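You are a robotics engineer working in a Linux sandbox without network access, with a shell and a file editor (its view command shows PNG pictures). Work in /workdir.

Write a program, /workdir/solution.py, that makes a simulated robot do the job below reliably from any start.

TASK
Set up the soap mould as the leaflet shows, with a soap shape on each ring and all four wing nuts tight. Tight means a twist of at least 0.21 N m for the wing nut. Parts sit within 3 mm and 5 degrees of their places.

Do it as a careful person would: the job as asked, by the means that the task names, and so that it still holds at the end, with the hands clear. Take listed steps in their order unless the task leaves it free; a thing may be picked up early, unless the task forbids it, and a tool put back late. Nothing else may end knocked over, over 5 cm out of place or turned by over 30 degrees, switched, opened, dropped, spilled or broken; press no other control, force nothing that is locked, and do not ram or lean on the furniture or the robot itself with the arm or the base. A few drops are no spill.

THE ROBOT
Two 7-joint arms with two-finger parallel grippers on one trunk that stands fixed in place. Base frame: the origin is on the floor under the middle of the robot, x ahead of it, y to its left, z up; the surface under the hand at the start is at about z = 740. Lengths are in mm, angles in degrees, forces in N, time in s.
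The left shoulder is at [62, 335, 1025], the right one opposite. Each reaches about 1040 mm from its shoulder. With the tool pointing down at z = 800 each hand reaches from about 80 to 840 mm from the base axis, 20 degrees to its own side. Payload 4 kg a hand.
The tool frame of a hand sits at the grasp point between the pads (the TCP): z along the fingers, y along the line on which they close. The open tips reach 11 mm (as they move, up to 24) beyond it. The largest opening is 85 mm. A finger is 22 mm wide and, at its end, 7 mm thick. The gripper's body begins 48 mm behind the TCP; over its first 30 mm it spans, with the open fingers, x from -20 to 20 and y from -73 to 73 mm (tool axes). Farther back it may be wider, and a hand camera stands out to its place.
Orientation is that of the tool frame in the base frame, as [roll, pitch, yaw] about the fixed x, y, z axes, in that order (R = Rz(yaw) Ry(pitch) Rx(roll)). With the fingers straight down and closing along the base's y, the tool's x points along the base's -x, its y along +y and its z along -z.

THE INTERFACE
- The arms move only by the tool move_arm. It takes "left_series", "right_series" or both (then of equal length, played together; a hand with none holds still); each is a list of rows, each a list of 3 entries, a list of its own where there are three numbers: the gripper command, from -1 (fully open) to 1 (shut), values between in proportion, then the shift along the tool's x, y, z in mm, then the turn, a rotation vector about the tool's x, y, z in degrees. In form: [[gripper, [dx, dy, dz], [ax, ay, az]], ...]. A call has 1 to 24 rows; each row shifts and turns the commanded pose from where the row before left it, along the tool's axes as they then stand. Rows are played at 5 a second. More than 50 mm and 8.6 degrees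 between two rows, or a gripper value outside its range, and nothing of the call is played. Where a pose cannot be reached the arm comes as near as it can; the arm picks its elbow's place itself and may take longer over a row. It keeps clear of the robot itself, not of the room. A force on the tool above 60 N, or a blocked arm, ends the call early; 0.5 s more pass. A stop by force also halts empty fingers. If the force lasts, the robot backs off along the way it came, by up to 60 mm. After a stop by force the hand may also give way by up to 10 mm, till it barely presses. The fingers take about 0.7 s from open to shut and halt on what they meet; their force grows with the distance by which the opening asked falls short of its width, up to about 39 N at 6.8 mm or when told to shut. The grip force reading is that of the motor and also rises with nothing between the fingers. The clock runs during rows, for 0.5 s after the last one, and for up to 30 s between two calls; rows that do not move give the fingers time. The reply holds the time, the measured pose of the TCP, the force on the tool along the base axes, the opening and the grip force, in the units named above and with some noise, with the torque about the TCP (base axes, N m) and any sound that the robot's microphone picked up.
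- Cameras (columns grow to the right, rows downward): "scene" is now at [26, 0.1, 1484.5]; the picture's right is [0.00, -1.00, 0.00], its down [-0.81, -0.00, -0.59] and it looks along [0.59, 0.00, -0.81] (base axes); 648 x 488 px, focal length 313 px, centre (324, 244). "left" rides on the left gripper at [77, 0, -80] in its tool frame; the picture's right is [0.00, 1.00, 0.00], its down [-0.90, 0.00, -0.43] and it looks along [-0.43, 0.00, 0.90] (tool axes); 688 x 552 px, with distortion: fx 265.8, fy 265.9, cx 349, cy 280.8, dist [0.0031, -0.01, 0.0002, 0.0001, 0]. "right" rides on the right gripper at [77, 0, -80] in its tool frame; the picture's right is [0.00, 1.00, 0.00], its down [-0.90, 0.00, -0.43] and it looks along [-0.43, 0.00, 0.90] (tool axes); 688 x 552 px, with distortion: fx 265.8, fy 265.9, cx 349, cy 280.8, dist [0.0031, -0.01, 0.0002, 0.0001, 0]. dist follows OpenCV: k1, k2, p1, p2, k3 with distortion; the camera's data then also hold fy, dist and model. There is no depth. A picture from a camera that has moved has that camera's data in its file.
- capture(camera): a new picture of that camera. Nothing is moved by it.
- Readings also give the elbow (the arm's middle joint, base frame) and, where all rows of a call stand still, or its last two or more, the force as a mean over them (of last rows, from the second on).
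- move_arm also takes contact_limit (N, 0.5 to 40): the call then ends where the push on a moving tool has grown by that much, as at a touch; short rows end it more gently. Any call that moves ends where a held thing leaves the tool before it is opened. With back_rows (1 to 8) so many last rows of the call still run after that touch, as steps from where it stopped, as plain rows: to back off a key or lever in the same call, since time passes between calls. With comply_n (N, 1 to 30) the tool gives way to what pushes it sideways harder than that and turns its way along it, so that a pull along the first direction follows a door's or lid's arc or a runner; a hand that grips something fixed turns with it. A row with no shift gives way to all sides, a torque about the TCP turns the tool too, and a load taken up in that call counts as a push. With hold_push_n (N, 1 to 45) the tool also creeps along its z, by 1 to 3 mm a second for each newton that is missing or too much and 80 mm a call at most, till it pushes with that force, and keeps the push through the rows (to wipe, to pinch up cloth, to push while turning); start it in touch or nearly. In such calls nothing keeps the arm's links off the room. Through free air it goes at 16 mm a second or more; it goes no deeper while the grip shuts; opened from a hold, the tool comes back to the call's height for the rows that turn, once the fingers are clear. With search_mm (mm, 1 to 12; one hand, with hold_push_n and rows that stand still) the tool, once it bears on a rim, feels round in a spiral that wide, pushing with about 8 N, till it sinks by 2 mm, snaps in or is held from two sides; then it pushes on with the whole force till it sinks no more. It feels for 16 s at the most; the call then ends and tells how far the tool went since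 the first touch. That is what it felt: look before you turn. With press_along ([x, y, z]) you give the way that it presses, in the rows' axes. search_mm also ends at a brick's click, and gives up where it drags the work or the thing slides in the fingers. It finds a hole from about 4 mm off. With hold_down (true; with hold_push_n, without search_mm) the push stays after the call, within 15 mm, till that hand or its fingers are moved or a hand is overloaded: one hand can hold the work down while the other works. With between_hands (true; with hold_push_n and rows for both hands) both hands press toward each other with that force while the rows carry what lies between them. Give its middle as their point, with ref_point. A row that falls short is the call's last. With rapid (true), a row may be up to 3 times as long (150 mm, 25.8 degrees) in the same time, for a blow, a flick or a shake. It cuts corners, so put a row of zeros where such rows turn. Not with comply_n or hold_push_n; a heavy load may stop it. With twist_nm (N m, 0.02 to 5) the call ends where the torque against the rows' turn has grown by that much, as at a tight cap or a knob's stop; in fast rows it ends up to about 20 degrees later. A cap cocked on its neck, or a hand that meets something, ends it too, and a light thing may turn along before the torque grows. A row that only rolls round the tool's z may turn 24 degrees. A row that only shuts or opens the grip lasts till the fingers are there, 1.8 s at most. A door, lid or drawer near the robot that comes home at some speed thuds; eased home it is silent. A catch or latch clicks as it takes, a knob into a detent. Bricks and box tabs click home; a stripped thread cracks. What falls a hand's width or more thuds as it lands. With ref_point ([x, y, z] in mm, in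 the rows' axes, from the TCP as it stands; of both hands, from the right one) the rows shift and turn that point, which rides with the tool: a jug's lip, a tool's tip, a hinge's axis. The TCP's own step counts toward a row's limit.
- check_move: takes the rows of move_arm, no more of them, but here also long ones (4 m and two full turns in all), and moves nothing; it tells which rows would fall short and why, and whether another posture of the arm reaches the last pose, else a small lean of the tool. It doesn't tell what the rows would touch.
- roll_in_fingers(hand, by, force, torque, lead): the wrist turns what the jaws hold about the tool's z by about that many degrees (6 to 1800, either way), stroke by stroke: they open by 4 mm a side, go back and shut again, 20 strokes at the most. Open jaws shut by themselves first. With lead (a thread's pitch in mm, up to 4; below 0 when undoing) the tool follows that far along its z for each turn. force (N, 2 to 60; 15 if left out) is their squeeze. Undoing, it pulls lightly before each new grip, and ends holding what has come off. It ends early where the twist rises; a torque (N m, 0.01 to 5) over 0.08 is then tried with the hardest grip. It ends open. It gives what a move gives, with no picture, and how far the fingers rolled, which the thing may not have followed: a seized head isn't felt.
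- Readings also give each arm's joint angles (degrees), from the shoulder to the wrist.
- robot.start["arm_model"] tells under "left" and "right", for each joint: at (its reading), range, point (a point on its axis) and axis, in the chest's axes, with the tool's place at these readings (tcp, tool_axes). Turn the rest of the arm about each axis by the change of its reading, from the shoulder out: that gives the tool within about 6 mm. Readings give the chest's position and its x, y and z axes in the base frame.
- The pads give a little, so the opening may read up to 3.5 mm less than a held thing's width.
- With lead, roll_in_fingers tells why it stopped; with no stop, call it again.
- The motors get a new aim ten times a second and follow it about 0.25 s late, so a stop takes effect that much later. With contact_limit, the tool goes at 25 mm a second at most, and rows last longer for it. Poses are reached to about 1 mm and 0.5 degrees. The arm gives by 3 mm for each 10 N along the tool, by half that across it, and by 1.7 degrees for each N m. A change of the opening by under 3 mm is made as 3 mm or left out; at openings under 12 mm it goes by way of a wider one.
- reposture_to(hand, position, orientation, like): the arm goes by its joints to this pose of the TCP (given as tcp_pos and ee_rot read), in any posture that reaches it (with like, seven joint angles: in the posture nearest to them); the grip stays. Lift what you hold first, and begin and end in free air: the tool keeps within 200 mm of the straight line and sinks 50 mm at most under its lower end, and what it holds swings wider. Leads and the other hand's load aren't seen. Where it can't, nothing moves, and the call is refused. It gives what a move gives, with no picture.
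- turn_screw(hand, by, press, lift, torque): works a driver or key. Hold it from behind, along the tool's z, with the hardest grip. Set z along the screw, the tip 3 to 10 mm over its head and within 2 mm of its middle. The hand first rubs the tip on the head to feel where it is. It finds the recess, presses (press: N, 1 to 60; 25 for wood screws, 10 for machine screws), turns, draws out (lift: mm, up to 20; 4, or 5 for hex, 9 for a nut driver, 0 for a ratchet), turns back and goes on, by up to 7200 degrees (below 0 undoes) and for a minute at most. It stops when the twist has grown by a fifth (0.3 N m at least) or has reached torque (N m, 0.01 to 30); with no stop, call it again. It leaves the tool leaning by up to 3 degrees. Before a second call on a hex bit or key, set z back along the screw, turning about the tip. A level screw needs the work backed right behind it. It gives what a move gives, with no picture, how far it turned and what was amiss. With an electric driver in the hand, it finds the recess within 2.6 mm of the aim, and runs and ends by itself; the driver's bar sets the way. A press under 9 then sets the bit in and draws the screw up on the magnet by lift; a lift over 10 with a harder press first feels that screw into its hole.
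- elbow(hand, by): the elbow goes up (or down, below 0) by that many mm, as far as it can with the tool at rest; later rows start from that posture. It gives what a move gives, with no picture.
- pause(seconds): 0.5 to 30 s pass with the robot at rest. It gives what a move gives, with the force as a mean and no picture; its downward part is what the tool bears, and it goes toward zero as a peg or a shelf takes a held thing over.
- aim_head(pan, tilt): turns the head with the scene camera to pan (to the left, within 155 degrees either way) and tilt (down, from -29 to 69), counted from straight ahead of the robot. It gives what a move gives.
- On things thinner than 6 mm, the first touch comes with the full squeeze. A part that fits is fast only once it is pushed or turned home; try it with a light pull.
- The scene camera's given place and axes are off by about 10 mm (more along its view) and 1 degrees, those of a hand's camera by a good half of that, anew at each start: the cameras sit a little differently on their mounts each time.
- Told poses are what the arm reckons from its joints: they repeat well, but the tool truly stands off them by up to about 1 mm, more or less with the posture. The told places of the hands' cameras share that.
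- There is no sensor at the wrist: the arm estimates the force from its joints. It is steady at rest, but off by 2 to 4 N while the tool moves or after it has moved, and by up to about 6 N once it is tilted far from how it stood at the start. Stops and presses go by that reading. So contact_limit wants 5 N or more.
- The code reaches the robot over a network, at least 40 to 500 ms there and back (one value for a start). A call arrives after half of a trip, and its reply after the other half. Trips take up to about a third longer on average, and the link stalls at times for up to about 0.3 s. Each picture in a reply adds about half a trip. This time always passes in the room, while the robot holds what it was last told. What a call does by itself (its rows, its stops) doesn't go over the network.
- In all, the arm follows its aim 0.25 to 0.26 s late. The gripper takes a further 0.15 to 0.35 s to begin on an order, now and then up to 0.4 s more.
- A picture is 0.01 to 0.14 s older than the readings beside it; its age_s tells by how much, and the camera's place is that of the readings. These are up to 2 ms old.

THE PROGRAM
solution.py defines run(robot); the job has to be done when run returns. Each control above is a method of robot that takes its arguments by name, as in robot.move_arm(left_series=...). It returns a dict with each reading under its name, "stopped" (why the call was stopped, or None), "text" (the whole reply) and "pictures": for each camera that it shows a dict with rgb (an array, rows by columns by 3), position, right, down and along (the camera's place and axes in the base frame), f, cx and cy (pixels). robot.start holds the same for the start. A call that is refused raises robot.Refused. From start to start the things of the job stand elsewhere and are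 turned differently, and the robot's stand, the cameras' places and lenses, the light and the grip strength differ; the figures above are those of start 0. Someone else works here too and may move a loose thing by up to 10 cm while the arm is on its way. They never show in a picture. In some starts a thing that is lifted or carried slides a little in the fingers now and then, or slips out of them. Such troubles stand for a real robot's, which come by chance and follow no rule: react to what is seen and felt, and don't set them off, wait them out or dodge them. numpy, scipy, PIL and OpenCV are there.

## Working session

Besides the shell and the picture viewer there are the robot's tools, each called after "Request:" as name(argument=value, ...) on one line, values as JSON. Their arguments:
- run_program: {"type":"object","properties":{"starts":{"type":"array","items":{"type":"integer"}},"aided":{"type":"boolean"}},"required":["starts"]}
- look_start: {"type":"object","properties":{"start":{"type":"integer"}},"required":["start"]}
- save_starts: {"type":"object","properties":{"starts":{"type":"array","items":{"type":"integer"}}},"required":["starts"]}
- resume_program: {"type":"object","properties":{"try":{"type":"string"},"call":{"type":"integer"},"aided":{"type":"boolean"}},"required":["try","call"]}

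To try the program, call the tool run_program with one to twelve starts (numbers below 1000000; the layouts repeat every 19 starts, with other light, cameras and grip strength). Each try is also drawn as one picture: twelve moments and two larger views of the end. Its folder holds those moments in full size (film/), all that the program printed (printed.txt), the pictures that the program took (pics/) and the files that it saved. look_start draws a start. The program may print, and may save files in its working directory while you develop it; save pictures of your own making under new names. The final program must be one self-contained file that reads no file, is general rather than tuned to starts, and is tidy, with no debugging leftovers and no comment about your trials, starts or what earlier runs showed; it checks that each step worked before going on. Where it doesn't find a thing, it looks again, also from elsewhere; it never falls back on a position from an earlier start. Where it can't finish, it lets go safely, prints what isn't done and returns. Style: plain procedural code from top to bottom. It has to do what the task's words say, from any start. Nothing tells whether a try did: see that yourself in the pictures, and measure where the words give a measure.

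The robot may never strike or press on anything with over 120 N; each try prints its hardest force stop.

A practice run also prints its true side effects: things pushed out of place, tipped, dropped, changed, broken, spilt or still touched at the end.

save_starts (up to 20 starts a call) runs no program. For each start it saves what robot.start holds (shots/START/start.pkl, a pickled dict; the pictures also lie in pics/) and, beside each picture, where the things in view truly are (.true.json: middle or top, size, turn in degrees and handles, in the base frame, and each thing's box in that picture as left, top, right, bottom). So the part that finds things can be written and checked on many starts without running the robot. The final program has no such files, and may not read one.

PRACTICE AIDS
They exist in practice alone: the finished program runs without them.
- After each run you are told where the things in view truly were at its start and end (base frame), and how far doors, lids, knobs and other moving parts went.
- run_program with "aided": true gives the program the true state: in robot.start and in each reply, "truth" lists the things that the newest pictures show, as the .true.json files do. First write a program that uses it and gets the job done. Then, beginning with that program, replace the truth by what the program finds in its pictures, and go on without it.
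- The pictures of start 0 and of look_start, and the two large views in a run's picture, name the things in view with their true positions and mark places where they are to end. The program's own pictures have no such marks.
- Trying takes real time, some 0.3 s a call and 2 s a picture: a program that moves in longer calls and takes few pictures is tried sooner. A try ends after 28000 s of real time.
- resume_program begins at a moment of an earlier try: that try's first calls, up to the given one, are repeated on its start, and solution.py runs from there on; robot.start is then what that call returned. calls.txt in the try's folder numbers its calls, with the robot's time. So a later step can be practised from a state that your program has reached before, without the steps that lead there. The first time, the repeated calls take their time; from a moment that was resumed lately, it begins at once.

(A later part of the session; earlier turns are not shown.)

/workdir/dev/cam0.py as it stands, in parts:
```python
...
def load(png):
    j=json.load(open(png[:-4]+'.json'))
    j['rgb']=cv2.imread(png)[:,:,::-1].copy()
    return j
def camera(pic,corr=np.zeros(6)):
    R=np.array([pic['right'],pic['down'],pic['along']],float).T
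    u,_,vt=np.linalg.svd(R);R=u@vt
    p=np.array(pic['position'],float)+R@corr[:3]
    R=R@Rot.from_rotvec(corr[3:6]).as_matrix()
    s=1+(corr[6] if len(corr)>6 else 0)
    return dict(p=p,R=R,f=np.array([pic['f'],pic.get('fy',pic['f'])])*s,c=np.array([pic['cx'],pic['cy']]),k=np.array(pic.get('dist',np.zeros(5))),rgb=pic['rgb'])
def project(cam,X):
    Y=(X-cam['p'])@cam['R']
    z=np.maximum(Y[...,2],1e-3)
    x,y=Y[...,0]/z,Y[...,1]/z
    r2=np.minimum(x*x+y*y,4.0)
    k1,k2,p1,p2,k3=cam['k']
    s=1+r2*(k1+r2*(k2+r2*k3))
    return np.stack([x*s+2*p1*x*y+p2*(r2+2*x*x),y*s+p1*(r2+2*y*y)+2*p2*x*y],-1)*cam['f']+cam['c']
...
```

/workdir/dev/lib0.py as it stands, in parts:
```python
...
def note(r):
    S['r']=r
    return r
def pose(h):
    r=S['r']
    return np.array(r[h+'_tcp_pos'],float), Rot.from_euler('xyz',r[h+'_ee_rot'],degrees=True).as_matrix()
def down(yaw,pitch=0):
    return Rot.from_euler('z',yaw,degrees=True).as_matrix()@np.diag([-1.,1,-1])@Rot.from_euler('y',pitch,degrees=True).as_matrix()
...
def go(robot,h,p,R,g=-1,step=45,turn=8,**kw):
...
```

View /workdir/dev/g.png

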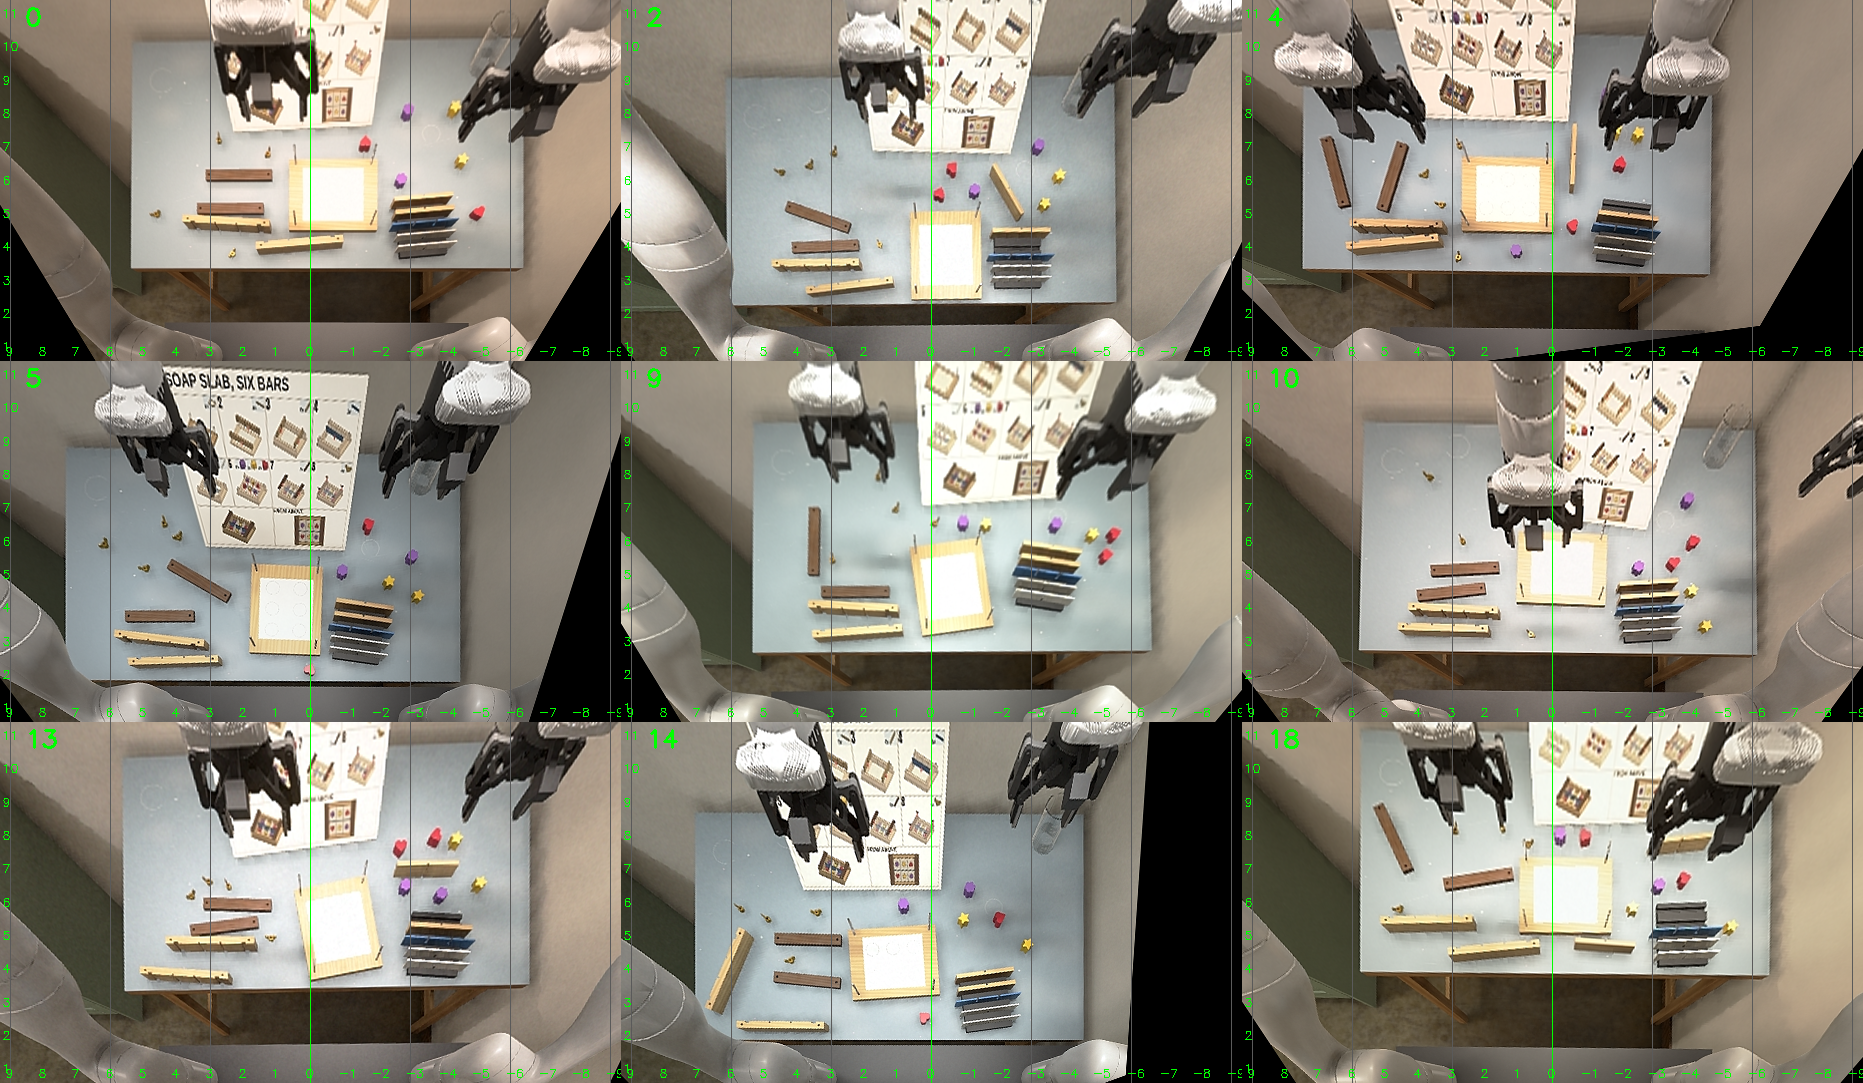

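View /workdir/runs/004_start0/film.png

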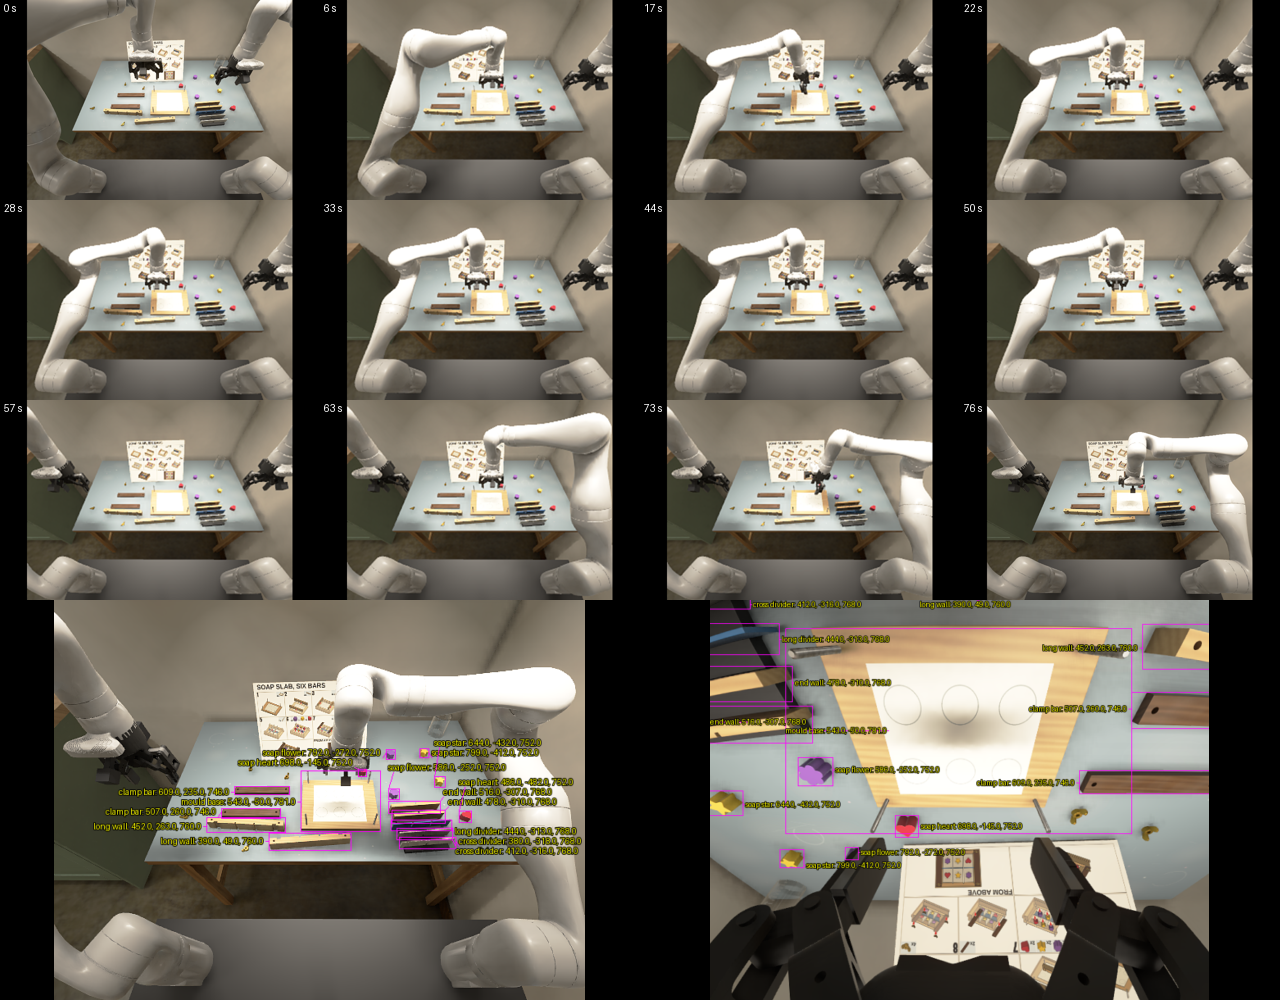

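```bash
cd /workdir; cat > dev/dims.py <<'E'
import sys; sys.path.insert(0,'dev')
from cam0 import *
from scipy.optimize import least_squares
from scipy.ndimage import map_coordinates
import glob
D0=dict(T=15,bl=132,bw=106,ll=91,lw=80,lz=0.0,sx=112,sy=90,sr=3,
 wl=127,ww=10,hx=112,hr=3.4,g1=90.5,g2=103.5,n1=28.6,n2=33.4,gd=5,nd=5,wh=40,
 cl=101,cw=16,cx=90,cr=3.6,ch=12, el=84,ew=6,en=2.4,ed=5,dl=95,dw=2,d1=28.6,d2=33.4,dd=20,xl=84,xw=2,xn=2.4,xd=20)
def loop(P,z): return [[(*P[i],z),(*P[(i+1)%len(P)],z)] for i in range(len(P))]
def rect(a,b): return [(-a,-b),(a,-b),(a,b),(-a,b)]
def prism(P,z0,z1): return loop(P,z1)+loop(P,z0)+[[(*p,z0),(*p,z1)] for p in P]
def circ(x,y,r,z,n=16): 
    r=r*(1+ (np.pi/n)**2/3)
    return loop([(x+r*np.cos(a),y+r*np.sin(a)) for a in np.arange(n)*2*np.pi/n],z)
def model(kind,d,eye):
    g=type('o',(),d)
    if kind=='base':
        S=prism(rect(g.bl,g.bw),0,g.T)+loop(rect(g.ll,g.lw),g.T+g.lz)
        for a in(-1,1):
            for b in(-1,1):
                c=np.array([a*g.sx,b*g.sy]);v=c-eye[:2];v=np.array([-v[1],v[0]])/np.linalg.norm(v)*g.sr
                S+=[[(*(c+s*v),g.T+4),(*(c+s*v),78)] for s in(-1,1)]
        return np.array(S),[(-g.bl,-g.bw,0,g.bl,g.bw,g.T-.3)]
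    if kind=='long':
        P=[(-g.wl,-g.ww),(g.wl,-g.ww),(g.wl,g.ww)];B=[(-g.wl,-g.ww,0,g.wl,g.ww-5,g.wh)];last=g.wl
        for a,b,dd in[(g.g2,g.g1,g.gd),(g.n2,g.n1,g.nd),(-g.n1,-g.n2,g.nd),(-g.g1,-g.g2,g.gd)]:
            P+=[(a,g.ww),(a,g.ww-dd),(b,g.ww-dd),(b,g.ww)];B.append((a,0,0,last,g.ww,g.wh));last=b
        P.append((-g.wl,g.ww));B.append((-g.wl,0,0,last,g.ww,g.wh))
        return np.array(prism(P,0,g.wh)+circ(g.hx,0,g.hr,g.wh)+circ(-g.hx,0,g.hr,g.wh)),B
    if kind=='clamp':
        return np.array(prism(rect(g.cl,g.cw),0,g.ch)+circ(g.cx,0,g.cr,g.ch)+circ(-g.cx,0,g.cr,g.ch)),[(-g.cl,-g.cw,0,g.cl,g.cw,g.ch)]
    if kind=='end':
        P=[(-g.el,-g.ew),(g.el,-g.ew),(g.el,g.ew),(g.en,g.ew),(g.en,g.ew-g.ed),(-g.en,g.ew-g.ed),(-g.en,g.ew),(-g.el,g.ew)]
        return np.array(prism(P,0,40)),[(-g.el,-g.ew,0,-g.en,g.ew,40),(g.en,-g.ew,0,g.el,g.ew,40),(-g.el,-g.ew,0,g.el,g.ew-g.ed,40)]
    if kind=='div':
        P=[(-g.dl,0),(g.dl,0),(g.dl,40),(g.d2,40),(g.d2,40-g.dd),(g.d1,40-g.dd),(g.d1,40),(-g.d1,40),(-g.d1,40-g.dd),(-g.d2,40-g.dd),(-g.d2,40),(-g.dl,40)]
        return np.array(prism(P,-g.dw,g.dw))[:,:,[0,2,1]],[(-g.dl,-g.dw,0,g.dl,g.dw,40-g.dd),(-g.dl,-g.dw,0,-g.d2,g.dw,40),(g.d2,-g.dw,0,g.dl,g.dw,40),(-g.d1,-g.dw,0,g.d1,g.dw,40)]
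    if kind=='cross':
        P=[(-g.xl,0),(-g.xn,0),(-g.xn,g.xd),(g.xn,g.xd),(g.xn,0),(g.xl,0),(g.xl,40),(-g.xl,40)]
        return np.array(prism(P,-g.xw,g.xw))[:,:,[0,2,1]],[(-g.xl,-g.xw,0,g.xl,g.xw,40)]
def TT(b):
    T=np.eye(4);T[:3,:3]=Rot.from_euler('z',b[3],degrees=True).as_matrix();T[:3,3]=b[:3];return T
def hidden(X,eye,bodies,d):
    h=np.zeros(len(X),bool)
    for k,b in bodies:
        T=TT(b);e=(eye-T[:3,3])@T[:3,:3];Y=(X-T[:3,3])@T[:3,:3]
        for B in model(k,d,e)[1]:
            B=np.array(B,float);lo=B[:3]+.15;hi=B[3:]-.15
            v=Y-e;v[np.abs(v)<1e-9]=1e-9
            t0=(lo-e)/v;t1=(hi-e)/v
            a=np.minimum(t0,t1).max(1);c=np.maximum(t0,t1).min(1)
            h|=(a<c)&(a<1)&(c>0)
    return h
def gmask(rgb):
    m=(cv2.GaussianBlur(rgb,(0,0),1).max(2)<62).astype(np.uint8);m[:300]=0
    n,l=cv2.connectedComponents(m);m=np.isin(l,np.unique(l[-1][l[-1]>0])).astype(np.uint8)
    return cv2.dilate(m,np.ones((15,15),np.uint8))>0
def measure(cam,X,Tn,R):
    uv=project(cam,X);t=project(cam,X+Tn*.5)-uv;t/=np.linalg.norm(t,axis=1)[:,None]+1e-9;n=np.c_[-t[:,1],t[:,0]]
    s=np.arange(-R-1,R+1.01,.5)
    P=0
    for o in(-1,0,1):
        q=(uv[:,None]+n[:,None]*s[None,:,None]+t[:,None]*o).astype(np.float32)
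        P=P+cv2.remap(cam['img'],q[...,0],q[...,1],cv2.INTER_CUBIC,borderMode=cv2.BORDER_REPLICATE)/3
    G=np.linalg.norm(P[:,2:]-P[:,:-2],axis=2);s=s[1:-1]
    pk=(G[:,1:-1]>G[:,:-2])&(G[:,1:-1]>=G[:,2:])
    sc=np.where(pk,np.minimum(G[:,1:-1],60)*np.exp(-.5*(s[1:-1]/(R*.6))**2),0)
    j=sc.argmax(1)+1;i=np.arange(len(j));a,b,c=G[i,j-1],G[i,j],G[i,j+1]
    off=s[j]+.5*.5*(a-c)/np.minimum(a-2*b+c,-1e-6)
    return uv+n*off[:,None],n,np.where(sc.max(1)>0,b,0)
def run(files,bodies,free,corr,rounds,perview=False,show=None):
    pics=[load(f) for f in files];d=dict(D0);K=len(bodies)
    for p in pics: p['mask']=gmask(p['rgb'])
    def unpack(x):
        dd=dict(d);dd.update(zip(free,x[7+3*K:7+3*K+len(free)]))
        bs=[(k,np.array([x[7+3*i],x[8+3*i],b[2],x[9+3*i]])) for i,(k,b) in enumerate(bodies)]
        return x[:7],bs,dd,x[7+3*K+len(free):].reshape(-1,6)
    x=np.r_[corr,np.concatenate([[b[0],b[1],b[3]] for k,b in bodies]),[d[k] for k in free],np.zeros(6*len(pics))]
    for R in rounds:
        c,bs,dd,pv=unpack(x);obs=[]
        for vi,p in enumerate(pics):
            cam=camera(p,c+np.r_[pv[vi],0]);cam['img']=cv2.GaussianBlur(p['rgb'].astype(np.float32),(0,0),.6 if R<5 else 1.2)
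            for bi,(k,b) in enumerate(bs):
                if k=='rack': continue
                T=TT(b);S=model(k,dd,(cam['p']-T[:3,3])@T[:3,:3])[0]@T[:3,:3].T+T[:3,3]
                L=np.linalg.norm(S[:,1]-S[:,0],axis=1)*266/np.linalg.norm(S.mean(1)-cam['p'],axis=1)
                n=np.maximum(1,(L/4).astype(int));si=np.repeat(np.arange(len(S)),n);t=np.concatenate([(np.arange(m)+.5)/m for m in n])
                X=S[si,0]+(S[si,1]-S[si,0])*t[:,None];Tn=S[si,1]-S[si,0];Tn/=np.linalg.norm(Tn,axis=1)[:,None]
                uv=project(cam,X);ok=(uv[:,0]>8)&(uv[:,0]<680)&(uv[:,1]>8)&(uv[:,1]<544)&((X-cam['p'])@cam['R'][:,2]>20)&(np.linalg.norm(X-cam['p'],axis=1)<330)
                ok[ok]&=~p['mask'][uv[ok,1].astype(int),uv[ok,0].astype(int)]
                ok&=~hidden(X,cam['p'],bs,dd)
                if ok.sum()<10: continue
                m,nn,g=measure(cam,X[ok],Tn[ok],R);k2=g>12
                obs.append((vi,bi,si[ok][k2],t[ok][k2],m[k2],nn[k2],np.minimum(g[k2]/50,1)))
        def res(x,split=False):
            c,bs,dd,pv=unpack(x);out=[];cams=[camera(p,c+np.r_[pv[i],0]) for i,p in enumerate(pics)]
            for vi,bi,si,t,m,nn,w in obs:
                k,b=bs[bi];T=TT(b);cam=cams[vi];S=model(k,dd,(cam['p']-T[:3,3])@T[:3,:3])[0]
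                X=(S[si,0]+(S[si,1]-S[si,0])*t[:,None])@T[:3,:3].T+T[:3,3]
                out.append(((project(cam,X)-m)*nn).sum(1)*(1 if split else w))
            if split: return out
            return np.concatenate(out+[(pv/np.array([.5]*3+[.002]*3)).ravel()*(0.3 if R<4 and perview else 30),[c[6]*(1000 if R>3 else 0)]])
        for it in range(3):
            r=res(x);J=np.zeros((len(r),len(x)))
            for j in range(len(x)):
                h=1e-4;y=x.copy();y[j]+=h;J[:,j]=(res(y)-r)/h
            w=1/(1+(r/(R*.15))**2);w[-(6*len(pics)+1):]=1
            x=x-np.linalg.solve(J.T@(J*w[:,None])+1e-4*np.eye(len(x)),J.T@(r*w))
        r=np.concatenate(res(x,True));print(R,len(r),'med',np.median(np.abs(r)).round(3),np.round(x[:3],2),np.degrees(x[3:6]).round(2),x[6].round(4),flush=True)
    c,bs,dd,pv=unpack(x)
    print([(k,b.round(2).tolist()) for k,b in bs]);print({k:round(float(dd[k]),2) for k in free})
    print(np.c_[pv[:,:3],np.degrees(pv[:,3:])].round(2))
    if show is not None:
        o=[];rs=res(x,True)
        for v in show:
            im=cv2.resize(pics[v]['rgb'],None,fx=2,fy=2)
            for (vi,bi,si,t,m,nn,w),r in zip(obs,rs):
                if vi==v:
                    for q,e in zip(m,r): cv2.circle(im,(int(q[0]*2+1),int(q[1]*2+1)),1,(0,255,0) if abs(e)<.5 else (255,0,0),-1)
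            o.append(im)
        cv2.imwrite('dev/g.png',np.vstack(o)[:,:,::-1])
    return x
if __name__=='__main__':
    A='runs/003_start0/pics/%03d_left.png';B='runs/004_start0/pics/%03d_left.png'
    files=[A%i for i in(11,13,15,18,20,22)]+[B%i for i in(3,6,8,13,15,18,20)]
    bodies=[('base',[543,-50,740,-90]),('long',[390,49,740,-85]),('long',[452,263,740,87]),('clamp',[507,260,740,-90]),('clamp',[609,235,740,90])]
    free='T bl bw ll lw sx sy sr wl ww hx hr g1 g2 n1 n2 gd nd cl cw cx cr'.split()
    x=run(files,bodies,[],np.array([0,7.5,0,0,0,0,0.])[[1,0,2,3,4,5,6]],[14,10,7,5,4])
    bodies=[(k,[x[7+3*i],x[8+3*i],b[2],x[9+3*i]]) for i,(k,b) in enumerate(bodies)]
    x=run(files,bodies,free,x[:7],[4,3,2.5,2],True,[3])
E
time python3 dev/dims.py
```

```text
14 10115 med 0.444 [ 4.66  1.07 -0.76] [0.01 0.63 0.08] 0.0025
10 10029 med 0.389 [ 4.67  1.   -0.78] [-0.02  0.63  0.06] 0.0023
7 9972 med 0.363 [ 4.74  1.02 -0.81] [-0.02  0.61  0.05] 0.0023
5 9874 med 0.341 [ 4.8   1.07 -0.83] [-0.01  0.6   0.04] 0.0023
4 10092 med 0.304 [ 4.82  1.08 -0.92] [-0.01  0.59  0.03] 0.0029
[('base', [543.72, -51.01, 740.0, -90.23]), ('long', [390.78, 48.34, 740.0, -85.38]), ('long', [453.25, 262.4, 740.0, 86.69]), ('clamp', [507.92, 259.51, 740.0, -90.05]), ('clamp', [608.29, 233.7, 740.0, 90.07])]
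{}
[[-0.01  0.01  0.02 -0.   -0.    0.  ]
 [ 0.01  0.01  0.   -0.    0.    0.  ]
 [ 0.    0.01  0.01 -0.    0.    0.  ]
 [ 0.    0.03  0.   -0.    0.    0.  ]
 [ 0.01 -0.03 -0.01  0.    0.    0.  ]
 [-0.    0.01 -0.   -0.    0.   -0.  ]
 [ 0.    0.    0.   -0.    0.    0.  ]
 [-0.   -0.02 -0.01  0.    0.   -0.  ]
 [-0.01  0.01 -0.   -0.   -0.   -0.  ]
 [-0.   -0.01  0.    0.   -0.   -0.  ]
 [-0.01  0.01  0.   -0.   -0.   -0.  ]
 [ 0.   -0.01 -0.    0.    0.   -0.  ]
 [-0.   -0.02 -0.01  0.    0.   -0.  ]]
4 10086 med 0.194 [ 5.28  0.64 -1.03] [-0.15  0.5  -0.03] -0.0005
3 10030 med 0.128 [ 4.81 -0.01 -1.41] [-0.24  0.5  -0.07] 0.002
2.5 10002 med 0.119 [ 4.82 -0.02 -1.45] [-0.24  0.5  -0.07] 0.0019
2 9949 med 0.117 [ 4.85 -0.   -1.48] [-0.23  0.5  -0.07] 0.0018
[('base', [543.2, -51.35, 740.0, -90.17]), ('long', [390.32, 47.8, 740.0, -85.34]), ('long', [452.58, 261.83, 740.0, 86.73]), ('clamp', [507.33, 259.08, 740.0, -89.98]), ('clamp', [609.17, 233.34, 740.0, 90.18])]
{'T': 17.27, 'bl': 131.47, 'bw': 105.5, 'll': 90.46, 'lw': 79.4, 'sx': 112.17, 'sy': 90.19, 'sr': 2.91, 'wl': 126.97, 'ww': 10.02, 'hx': 111.97, 'hr': 3.22, 'g1': 90.59, 'g2': 103.39, 'n1': 28.71, 'n2': 33.34, 'gd': 4.89, 'nd': 4.86, 'cl': 100.71, 'cw': 15.71, 'cx': 89.98, 'cr': 3.4}
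[[ 0.09 -0.15  0.22 -0.02 -0.03 -0.  ]
 [-0.15 -0.06  0.23 -0.02  0.03  0.04]
 [-0.17  0.11  0.37 -0.01 -0.   -0.02]
 [-0.23  0.08  0.06 -0.06 -0.04 -0.02]
 [ 0.59 -0.4  -0.36  0.   -0.1   0.02]
 [ 0.05  0.05 -0.04 -0.03 -0.08 -0.04]
 [-0.01  0.09 -0.36  0.03  0.01  0.03]
 [-0.07 -0.13 -0.07 -0.    0.02  0.03]
 [-0.21  0.23 -0.05 -0.03 -0.   -0.  ]
 [ 0.18  0.    0.05 -0.05 -0.06 -0.04]
 [-0.1  -0.13  0.09  0.03  0.05  0.03]
 [-0.12  0.14 -0.05  0.1   0.19  0.02]
 [ 0.15  0.17 -0.1   0.07  0.01 -0.04]]
real	0m38.845s
user	0m41.515s
sys	0m0.263s
```

View /workdir/dev/g.png

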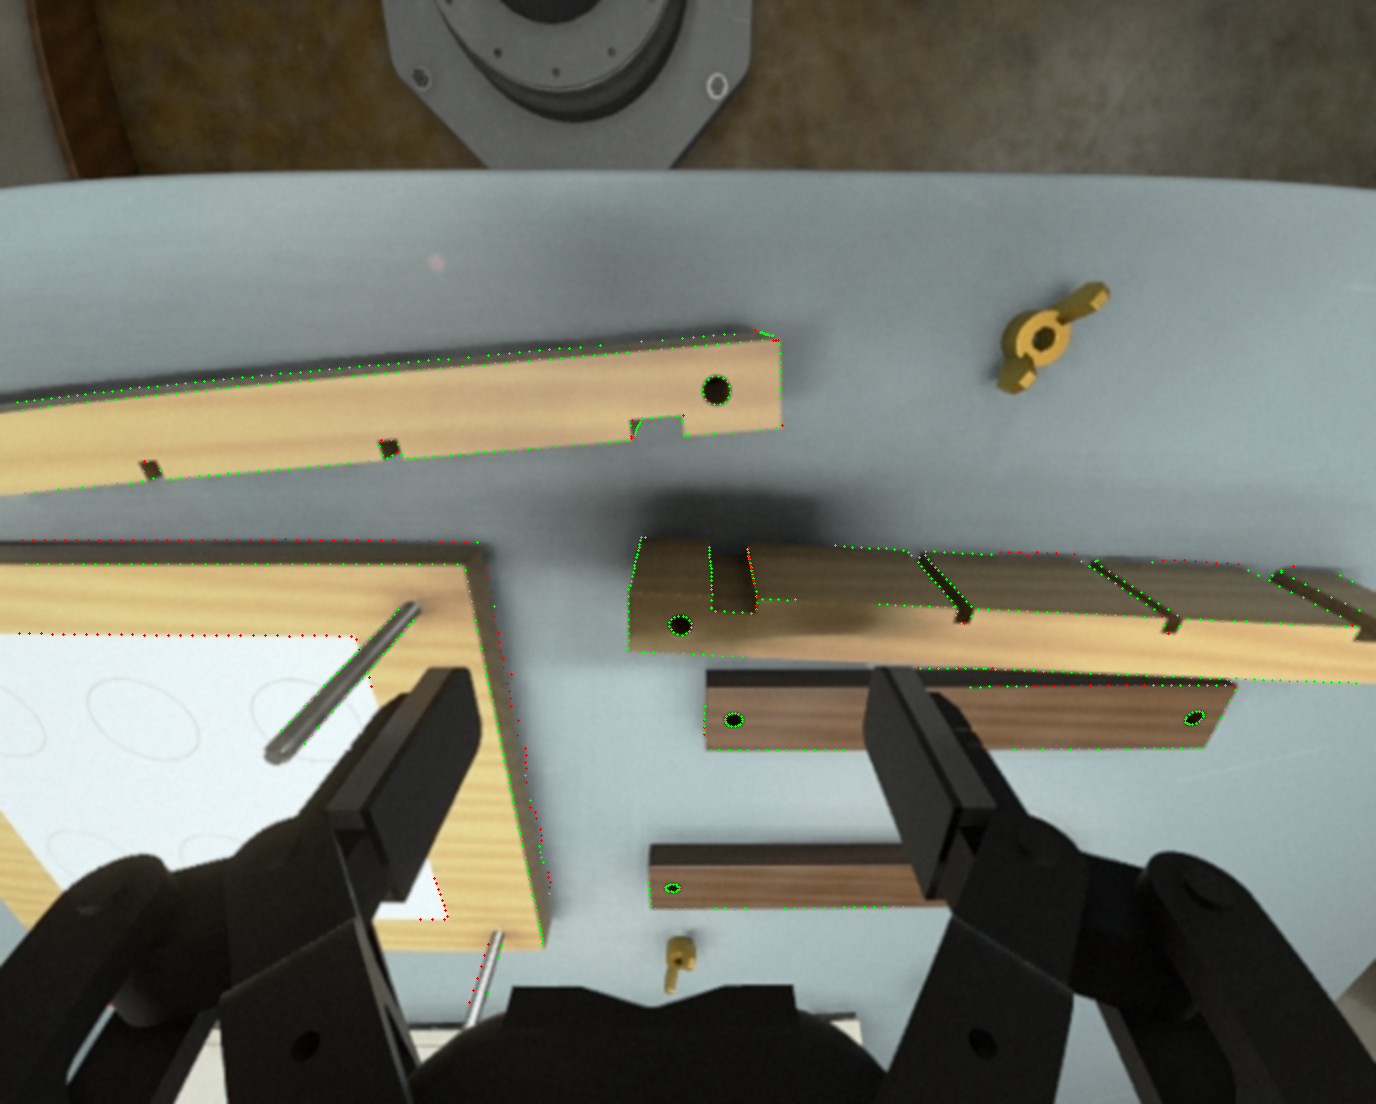

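```bash
cd /workdir; cat > dev/t3.py <<'E'
import sys; sys.path.insert(0,'dev')
from dims import *
import dims
A='runs/003_start0/pics/%03d_left.png';B='runs/004_start0/pics/%03d_left.png'
files=[A%i for i in(11,13,15,18,20,22,6,9)]+[B%i for i in(3,6,8,13,15,18,20)]
bodies=[('base', [543.2, -51.35, 740.0, -90.17]), ('long', [390.32, 47.8, 740.0, -85.34]), ('long', [452.58, 261.83, 740.0, 86.73]), ('clamp', [507.33, 259.08, 740.0, -89.98]), ('clamp', [609.17, 233.34, 740.0, 90.18])]
free='T lz bl bw ll lw sx sy sr wl ww hx hr g1 g2 n1 n2 gd nd cl cw cx cr ch wh'.split()
D0['T']=16;D0['lz']=2
x=run(files,bodies,free,np.r_[4.85,0,-1.48,np.radians([-.23,.5,-.07]),0],[4,3,2.5,2],True,[3])
A=A.replace('left','right');B=B.replace('left','right')
files=[A%i for i in(26,28,30,33)]+[B%i for i in(72,75,77,81,84,87,89)]
bodies=[('base', [543.2, -51., 740.0, -90.17]), ('long', [390.32, 48.8, 740.0, -85.34]),('end',[516,-307,748,-85]),('end',[478,-310,748,95]),('div',[444,-313,748,-85]),('cross',[412,-316,748,-85]),('cross',[380,-318,748,-85])]
x=run(files,bodies,[],np.r_[0,0,0,0,0,0,0.],[20,14,10,7,5,4])
bodies=[(k,[x[7+3*i],x[8+3*i],b[2],x[9+3*i]]) for i,(k,b) in enumerate(bodies)]
x=run(files,bodies,'T lz el ew en ed dl dw d1 d2 dd xl xw xn xd'.split(),x[:7],[4,3,2.5,2],True,[1])
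E
time python3 dev/t3.py | grep -v '^ \['
```

```text
4 10532 med 0.195 [ 5.14  0.67 -0.56] [-0.14  0.52 -0.03] -0.0011
3 10652 med 0.114 [ 4.75  0.12 -1.04] [-0.21  0.5  -0.08] 0.0025
2.5 10599 med 0.107 [ 4.74  0.12 -1.  ] [-0.21  0.51 -0.08] 0.0024
2 10551 med 0.105 [ 4.74  0.12 -0.95] [-0.2   0.51 -0.08] 0.0023
[('base', [543.18, -51.27, 740.0, -90.16]), ('long', [390.62, 47.69, 740.0, -85.33]), ('long', [452.78, 261.44, 740.0, 86.75]), ('clamp', [507.58, 258.83, 740.0, -89.98]), ('clamp', [609.35, 233.2, 740.0, 90.15])]
{'T': 16.98, 'lz': 0.96, 'bl': 131.29, 'bw': 105.28, 'll': 89.98, 'lw': 78.97, 'sx': 111.84, 'sy': 89.89, 'sr': 2.92, 'wl': 126.81, 'ww': 10.02, 'hx': 111.82, 'hr': 3.22, 'g1': 90.47, 'g2': 103.24, 'n1': 28.68, 'n2': 33.29, 'gd': 4.89, 'nd': 4.86, 'cl': 100.73, 'cw': 15.77, 'cx': 89.86, 'cr': 3.39, 'ch': 11.41, 'wh': 39.78}
[[ 0.2  -0.27  0.27 -0.03 -0.02  0.01]
20 7369 med 0.854 [2.67 2.87 1.18] [-0.12 -0.24  0.02] -0.0044
14 7401 med 0.64 [3.31 3.89 1.43] [ 0.04 -0.34  0.02] -0.0037
10 7334 med 0.531 [3.31 4.37 1.31] [ 0.14 -0.33  0.01] -0.0034
7 7223 med 0.496 [3.44 4.63 1.06] [ 0.19 -0.35  0.01] -0.0025
5 7093 med 0.479 [3.63 4.75 0.89] [ 0.22 -0.38  0.01] -0.002
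4 7327 med 0.463 [3.6  4.78 0.84] [ 0.24 -0.38  0.02] -0.0021
[('base', [542.77, -50.5, 740.0, -90.1]), ('long', [389.59, 48.32, 740.0, -85.25]), ('end', [516.03, -306.97, 748.0, -85.0]), ('end', [478.08, -310.55, 748.0, 94.96]), ('div', [444.28, -313.58, 748.0, -85.02]), ('cross', [414.31, -316.56, 748.0, -83.46]), ('cross', [380.43, -318.51, 748.0, -85.08])]
{}
[[-0.    0.01  0.01 -0.   -0.   -0.  ]
4 7310 med 0.314 [3.72 4.77 0.92] [ 0.23 -0.4   0.02] -0.0023
3 7142 med 0.184 [3.36 4.68 0.11] [ 0.24 -0.52  0.07] -0.0015
2.5 7049 med 0.176 [3.38 4.67 0.05] [ 0.24 -0.52  0.06] -0.0011
2 6934 med 0.169 [3.36 4.65 0.06] [ 0.24 -0.51  0.06] -0.001
[('base', [542.77, -51.18, 740.0, -90.17]), ('long', [389.43, 48.16, 740.0, -85.38]), ('end', [515.59, -308.37, 748.0, -85.12]), ('end', [477.78, -311.55, 748.0, 94.94]), ('div', [443.94, -314.72, 748.0, -85.01]), ('cross', [413.69, -317.16, 748.0, -83.5]), ('cross', [379.75, -319.6, 748.0, -85.15])]
{'T': 17.29, 'lz': -0.32, 'el': 83.69, 'ew': 5.89, 'en': 2.6, 'ed': 5.05, 'dl': 95.14, 'dw': 1.88, 'd1': 28.29, 'd2': 33.9, 'dd': 21.48, 'xl': 83.66, 'xw': 1.98, 'xn': 2.14, 'xd': 21.43}
[[-0.01  0.74 -0.31  0.17 -0.15 -0.1 ]
real	0m52.227s
user	0m56.542s
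sys	0m0.214s
```

View /workdir/dev/g.png

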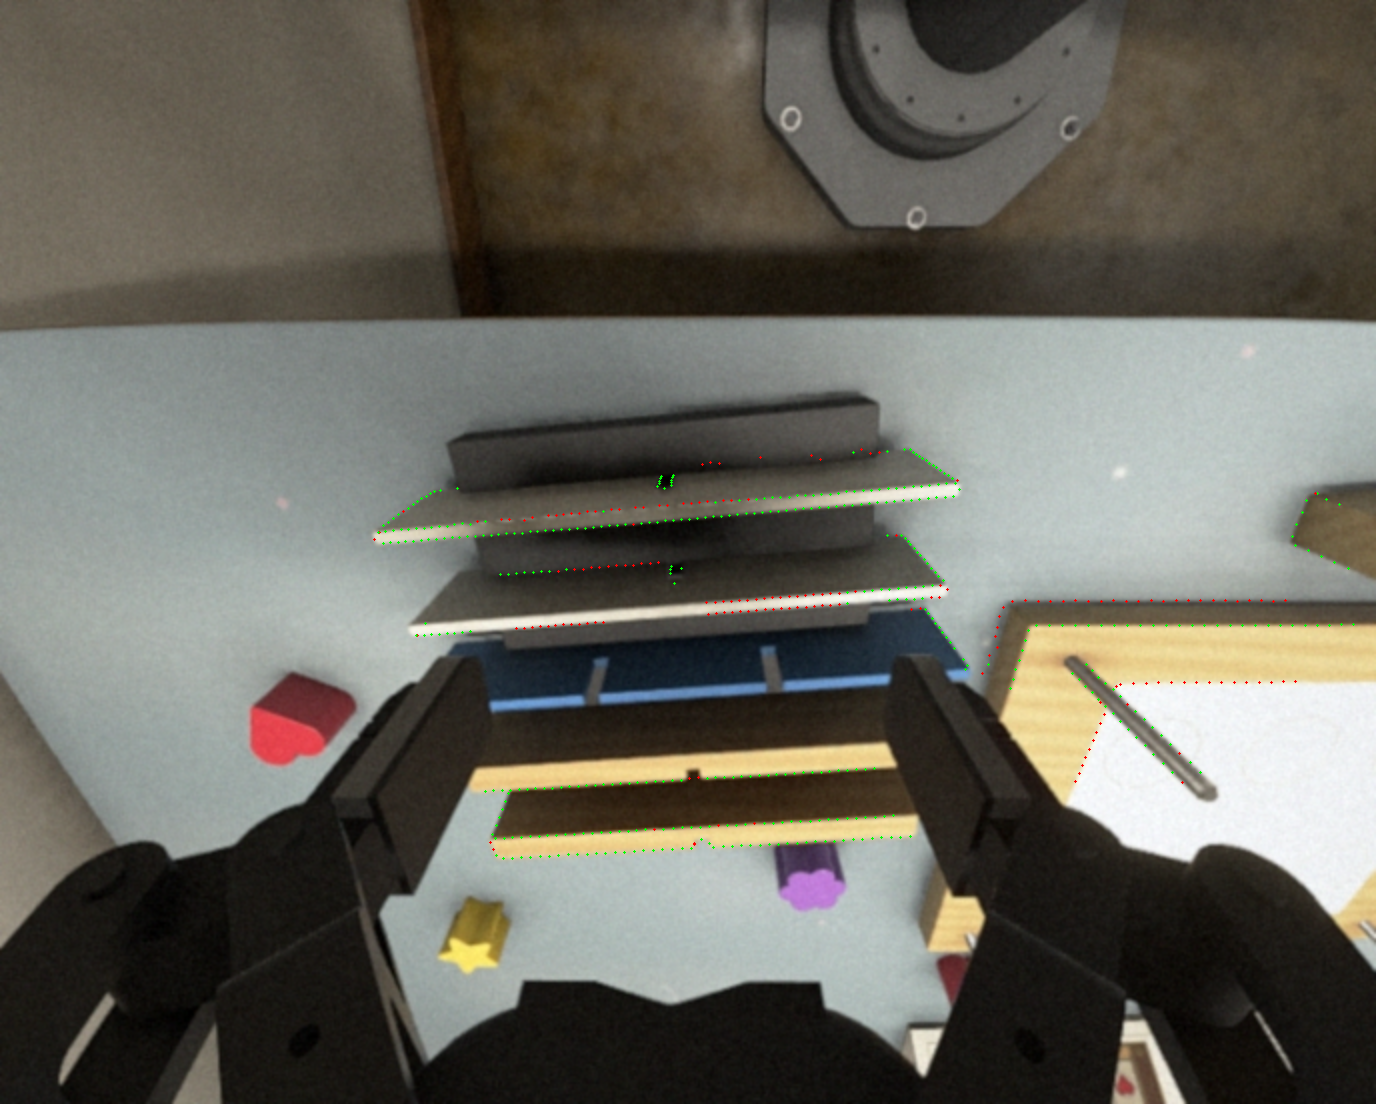

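```bash
cd /workdir; sed -e "s/cv2.GaussianBlur(p\['rgb'\].astype(np.float32)/cv2.GaussianBlur(255*(p['rgb'].astype(np.float32)\/255)**GAM/" dev/dims.py > dev/dims2.py; sed -i 's/^D0=/GAM=float(sys.argv[1])\nD0=/' dev/dims2.py; head -8 dev/t3.py | sed 's/from dims/from dims2/; s/import dims/pass/' > dev/t4.py; echo "D0.update(T=17,lz=1,ll=90,lw=79); x=run(files,bodies,free,np.r_[4.85,0,-1.48,np.radians([-.23,.5,-.07]),0],[4,3,2.5,2],True,[3])" >> dev/t4.py; (python3 dev/t4.py 2.2 | grep -v '^ \[' | tail -4) & (python3 dev/t4.py 1.5 | grep -v '^ \[' | tail -4); wait
cat dev/lib0.py > solution.py; cat >> solution.py <<'E'
def fk(m,q):
    R=np.eye(3);t=np.zeros(3);ax=[];pt=[]
    for a,p,d in zip(np.array(m['axis']),np.array(m['point']),np.radians(np.array(q)-m['at'])):
        ax.append(R@a);pt.append(R@p+t)
        Q=Rot.from_rotvec(a/np.linalg.norm(a)*d).as_matrix();t=t+R@(p-Q@p);R=R@Q
    return R@m['tcp']+t+[0,0,1024.8],R@np.array(m['tool_axes']).T,np.array(ax),np.array(pt)+[0,0,1024.8]
def ik(m,p,R,h,j3=0):
    az=np.degrees(np.arctan2(p[1]-(335 if h=='left' else -335),p[0]-62))
    phi=np.degrees(np.arctan2(R[1,0],R[0,0]))
    best=None
    for j7 in (-120,0,120):
        q=np.array([-az if h=='left' else az,35,j3,85,0,60,j7],float)
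        for i in range(40):
            a,A,ax,pt=fk(m,q)
            e=np.r_[p-a,300*Rot.from_matrix(R@A.T).as_rotvec()]
            J=np.vstack([np.cross(ax,a-pt).T,300*ax.T]);J[:,2]=0
            q+=np.degrees(np.clip(np.linalg.solve(J.T@J+25*np.eye(7),J.T@e),-.4,.4))
        q[6]=(q[6]+180)%360-180
        if best is None or np.linalg.norm(e)<best[0]: best=(np.linalg.norm(e),q)
    return best[1]
def run(robot):
    note(robot.start);M=robot.start['arm_model']
    for h,s in (('right',-1),('left',1)):
        p=np.array([420,s*260,1000.]);R=down(0)
        R=down(s*-90)
        q=ik(M[h],p,R,h);print(q.round(1))
        r=note(robot.reposture_to(hand=h,position=p.tolist(),orientation=Rot.from_matrix(R).as_euler('xyz',degrees=True).tolist(),like=q.tolist()))
        print(r['t'],r[h+'_joint angles'],r[h+'_elbow'],r['stopped'],pose(h)[0],r['text'][-300:])
        for x,y,z,yaw in [(420,260,900,-90),(540,0,900,-90),(540,0,900,-170),(540,0,900,-250),(540,0,900,-170),(600,300,900,-90),(330,200,900,-90),(330,200,900,-20),(500,-100,900,-90),(420,260,1000,-90)]:
            R=down(s*yaw);p=np.array([x,s*y,z],float)
            r=go(robot,h,p,R);print('   plan',ik(M[h],p,R,h).round(1),r[h+'_elbow'])
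E
```

```text
2 9978 med 0.091 [ 4.75  0.26 -1.31] [-0.21  0.5  -0.08] 0.0024
[('base', [543.14, -51.27, 740.0, -90.16]), ('long', [390.63, 47.68, 740.0, -85.34]), ('long', [452.78, 261.38, 740.0, 86.74]), ('clamp', [507.63, 258.75, 740.0, -89.99]), ('clamp', [609.35, 233.13, 740.0, 90.13])]
{'T': 17.48, 'lz': 0.87, 'bl': 131.12, 'bw': 105.11, 'll': 89.87, 'lw': 78.88, 'sx': 111.79, 'sy': 89.84, 'sr': 3.0, 'wl': 126.8, 'ww': 9.97, 'hx': 111.81, 'hr': 3.44, 'g1': 90.34, 'g2': 103.32, 'n1': 28.5, 'n2': 33.42, 'gd': 4.97, 'nd': 5.02, 'cl': 100.7, 'cw': 15.81, 'cx': 89.89, 'cr': 3.74, 'ch': 11.99, 'wh': 40.21}
[[ 0.23 -0.21  0.25 -0.01 -0.03  0.01]
2 10389 med 0.095 [ 4.73  0.19 -1.1 ] [-0.21  0.51 -0.08] 0.0023
[('base', [543.17, -51.27, 740.0, -90.16]), ('long', [390.63, 47.68, 740.0, -85.33]), ('long', [452.8, 261.4, 740.0, 86.74]), ('clamp', [507.61, 258.77, 740.0, -90.0]), ('clamp', [609.35, 233.15, 740.0, 90.14])]
{'T': 17.19, 'lz': 0.92, 'bl': 131.21, 'bw': 105.21, 'll': 89.93, 'lw': 78.93, 'sx': 111.81, 'sy': 89.87, 'sr': 2.95, 'wl': 126.8, 'ww': 10.0, 'hx': 111.81, 'hr': 3.33, 'g1': 90.41, 'g2': 103.28, 'n1': 28.59, 'n2': 33.35, 'gd': 4.93, 'nd': 4.95, 'cl': 100.71, 'cw': 15.78, 'cx': 89.86, 'cr': 3.58, 'ch': 11.67, 'wh': 39.97}
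[[ 0.23 -0.26  0.26 -0.02 -0.03  0.  ]
```

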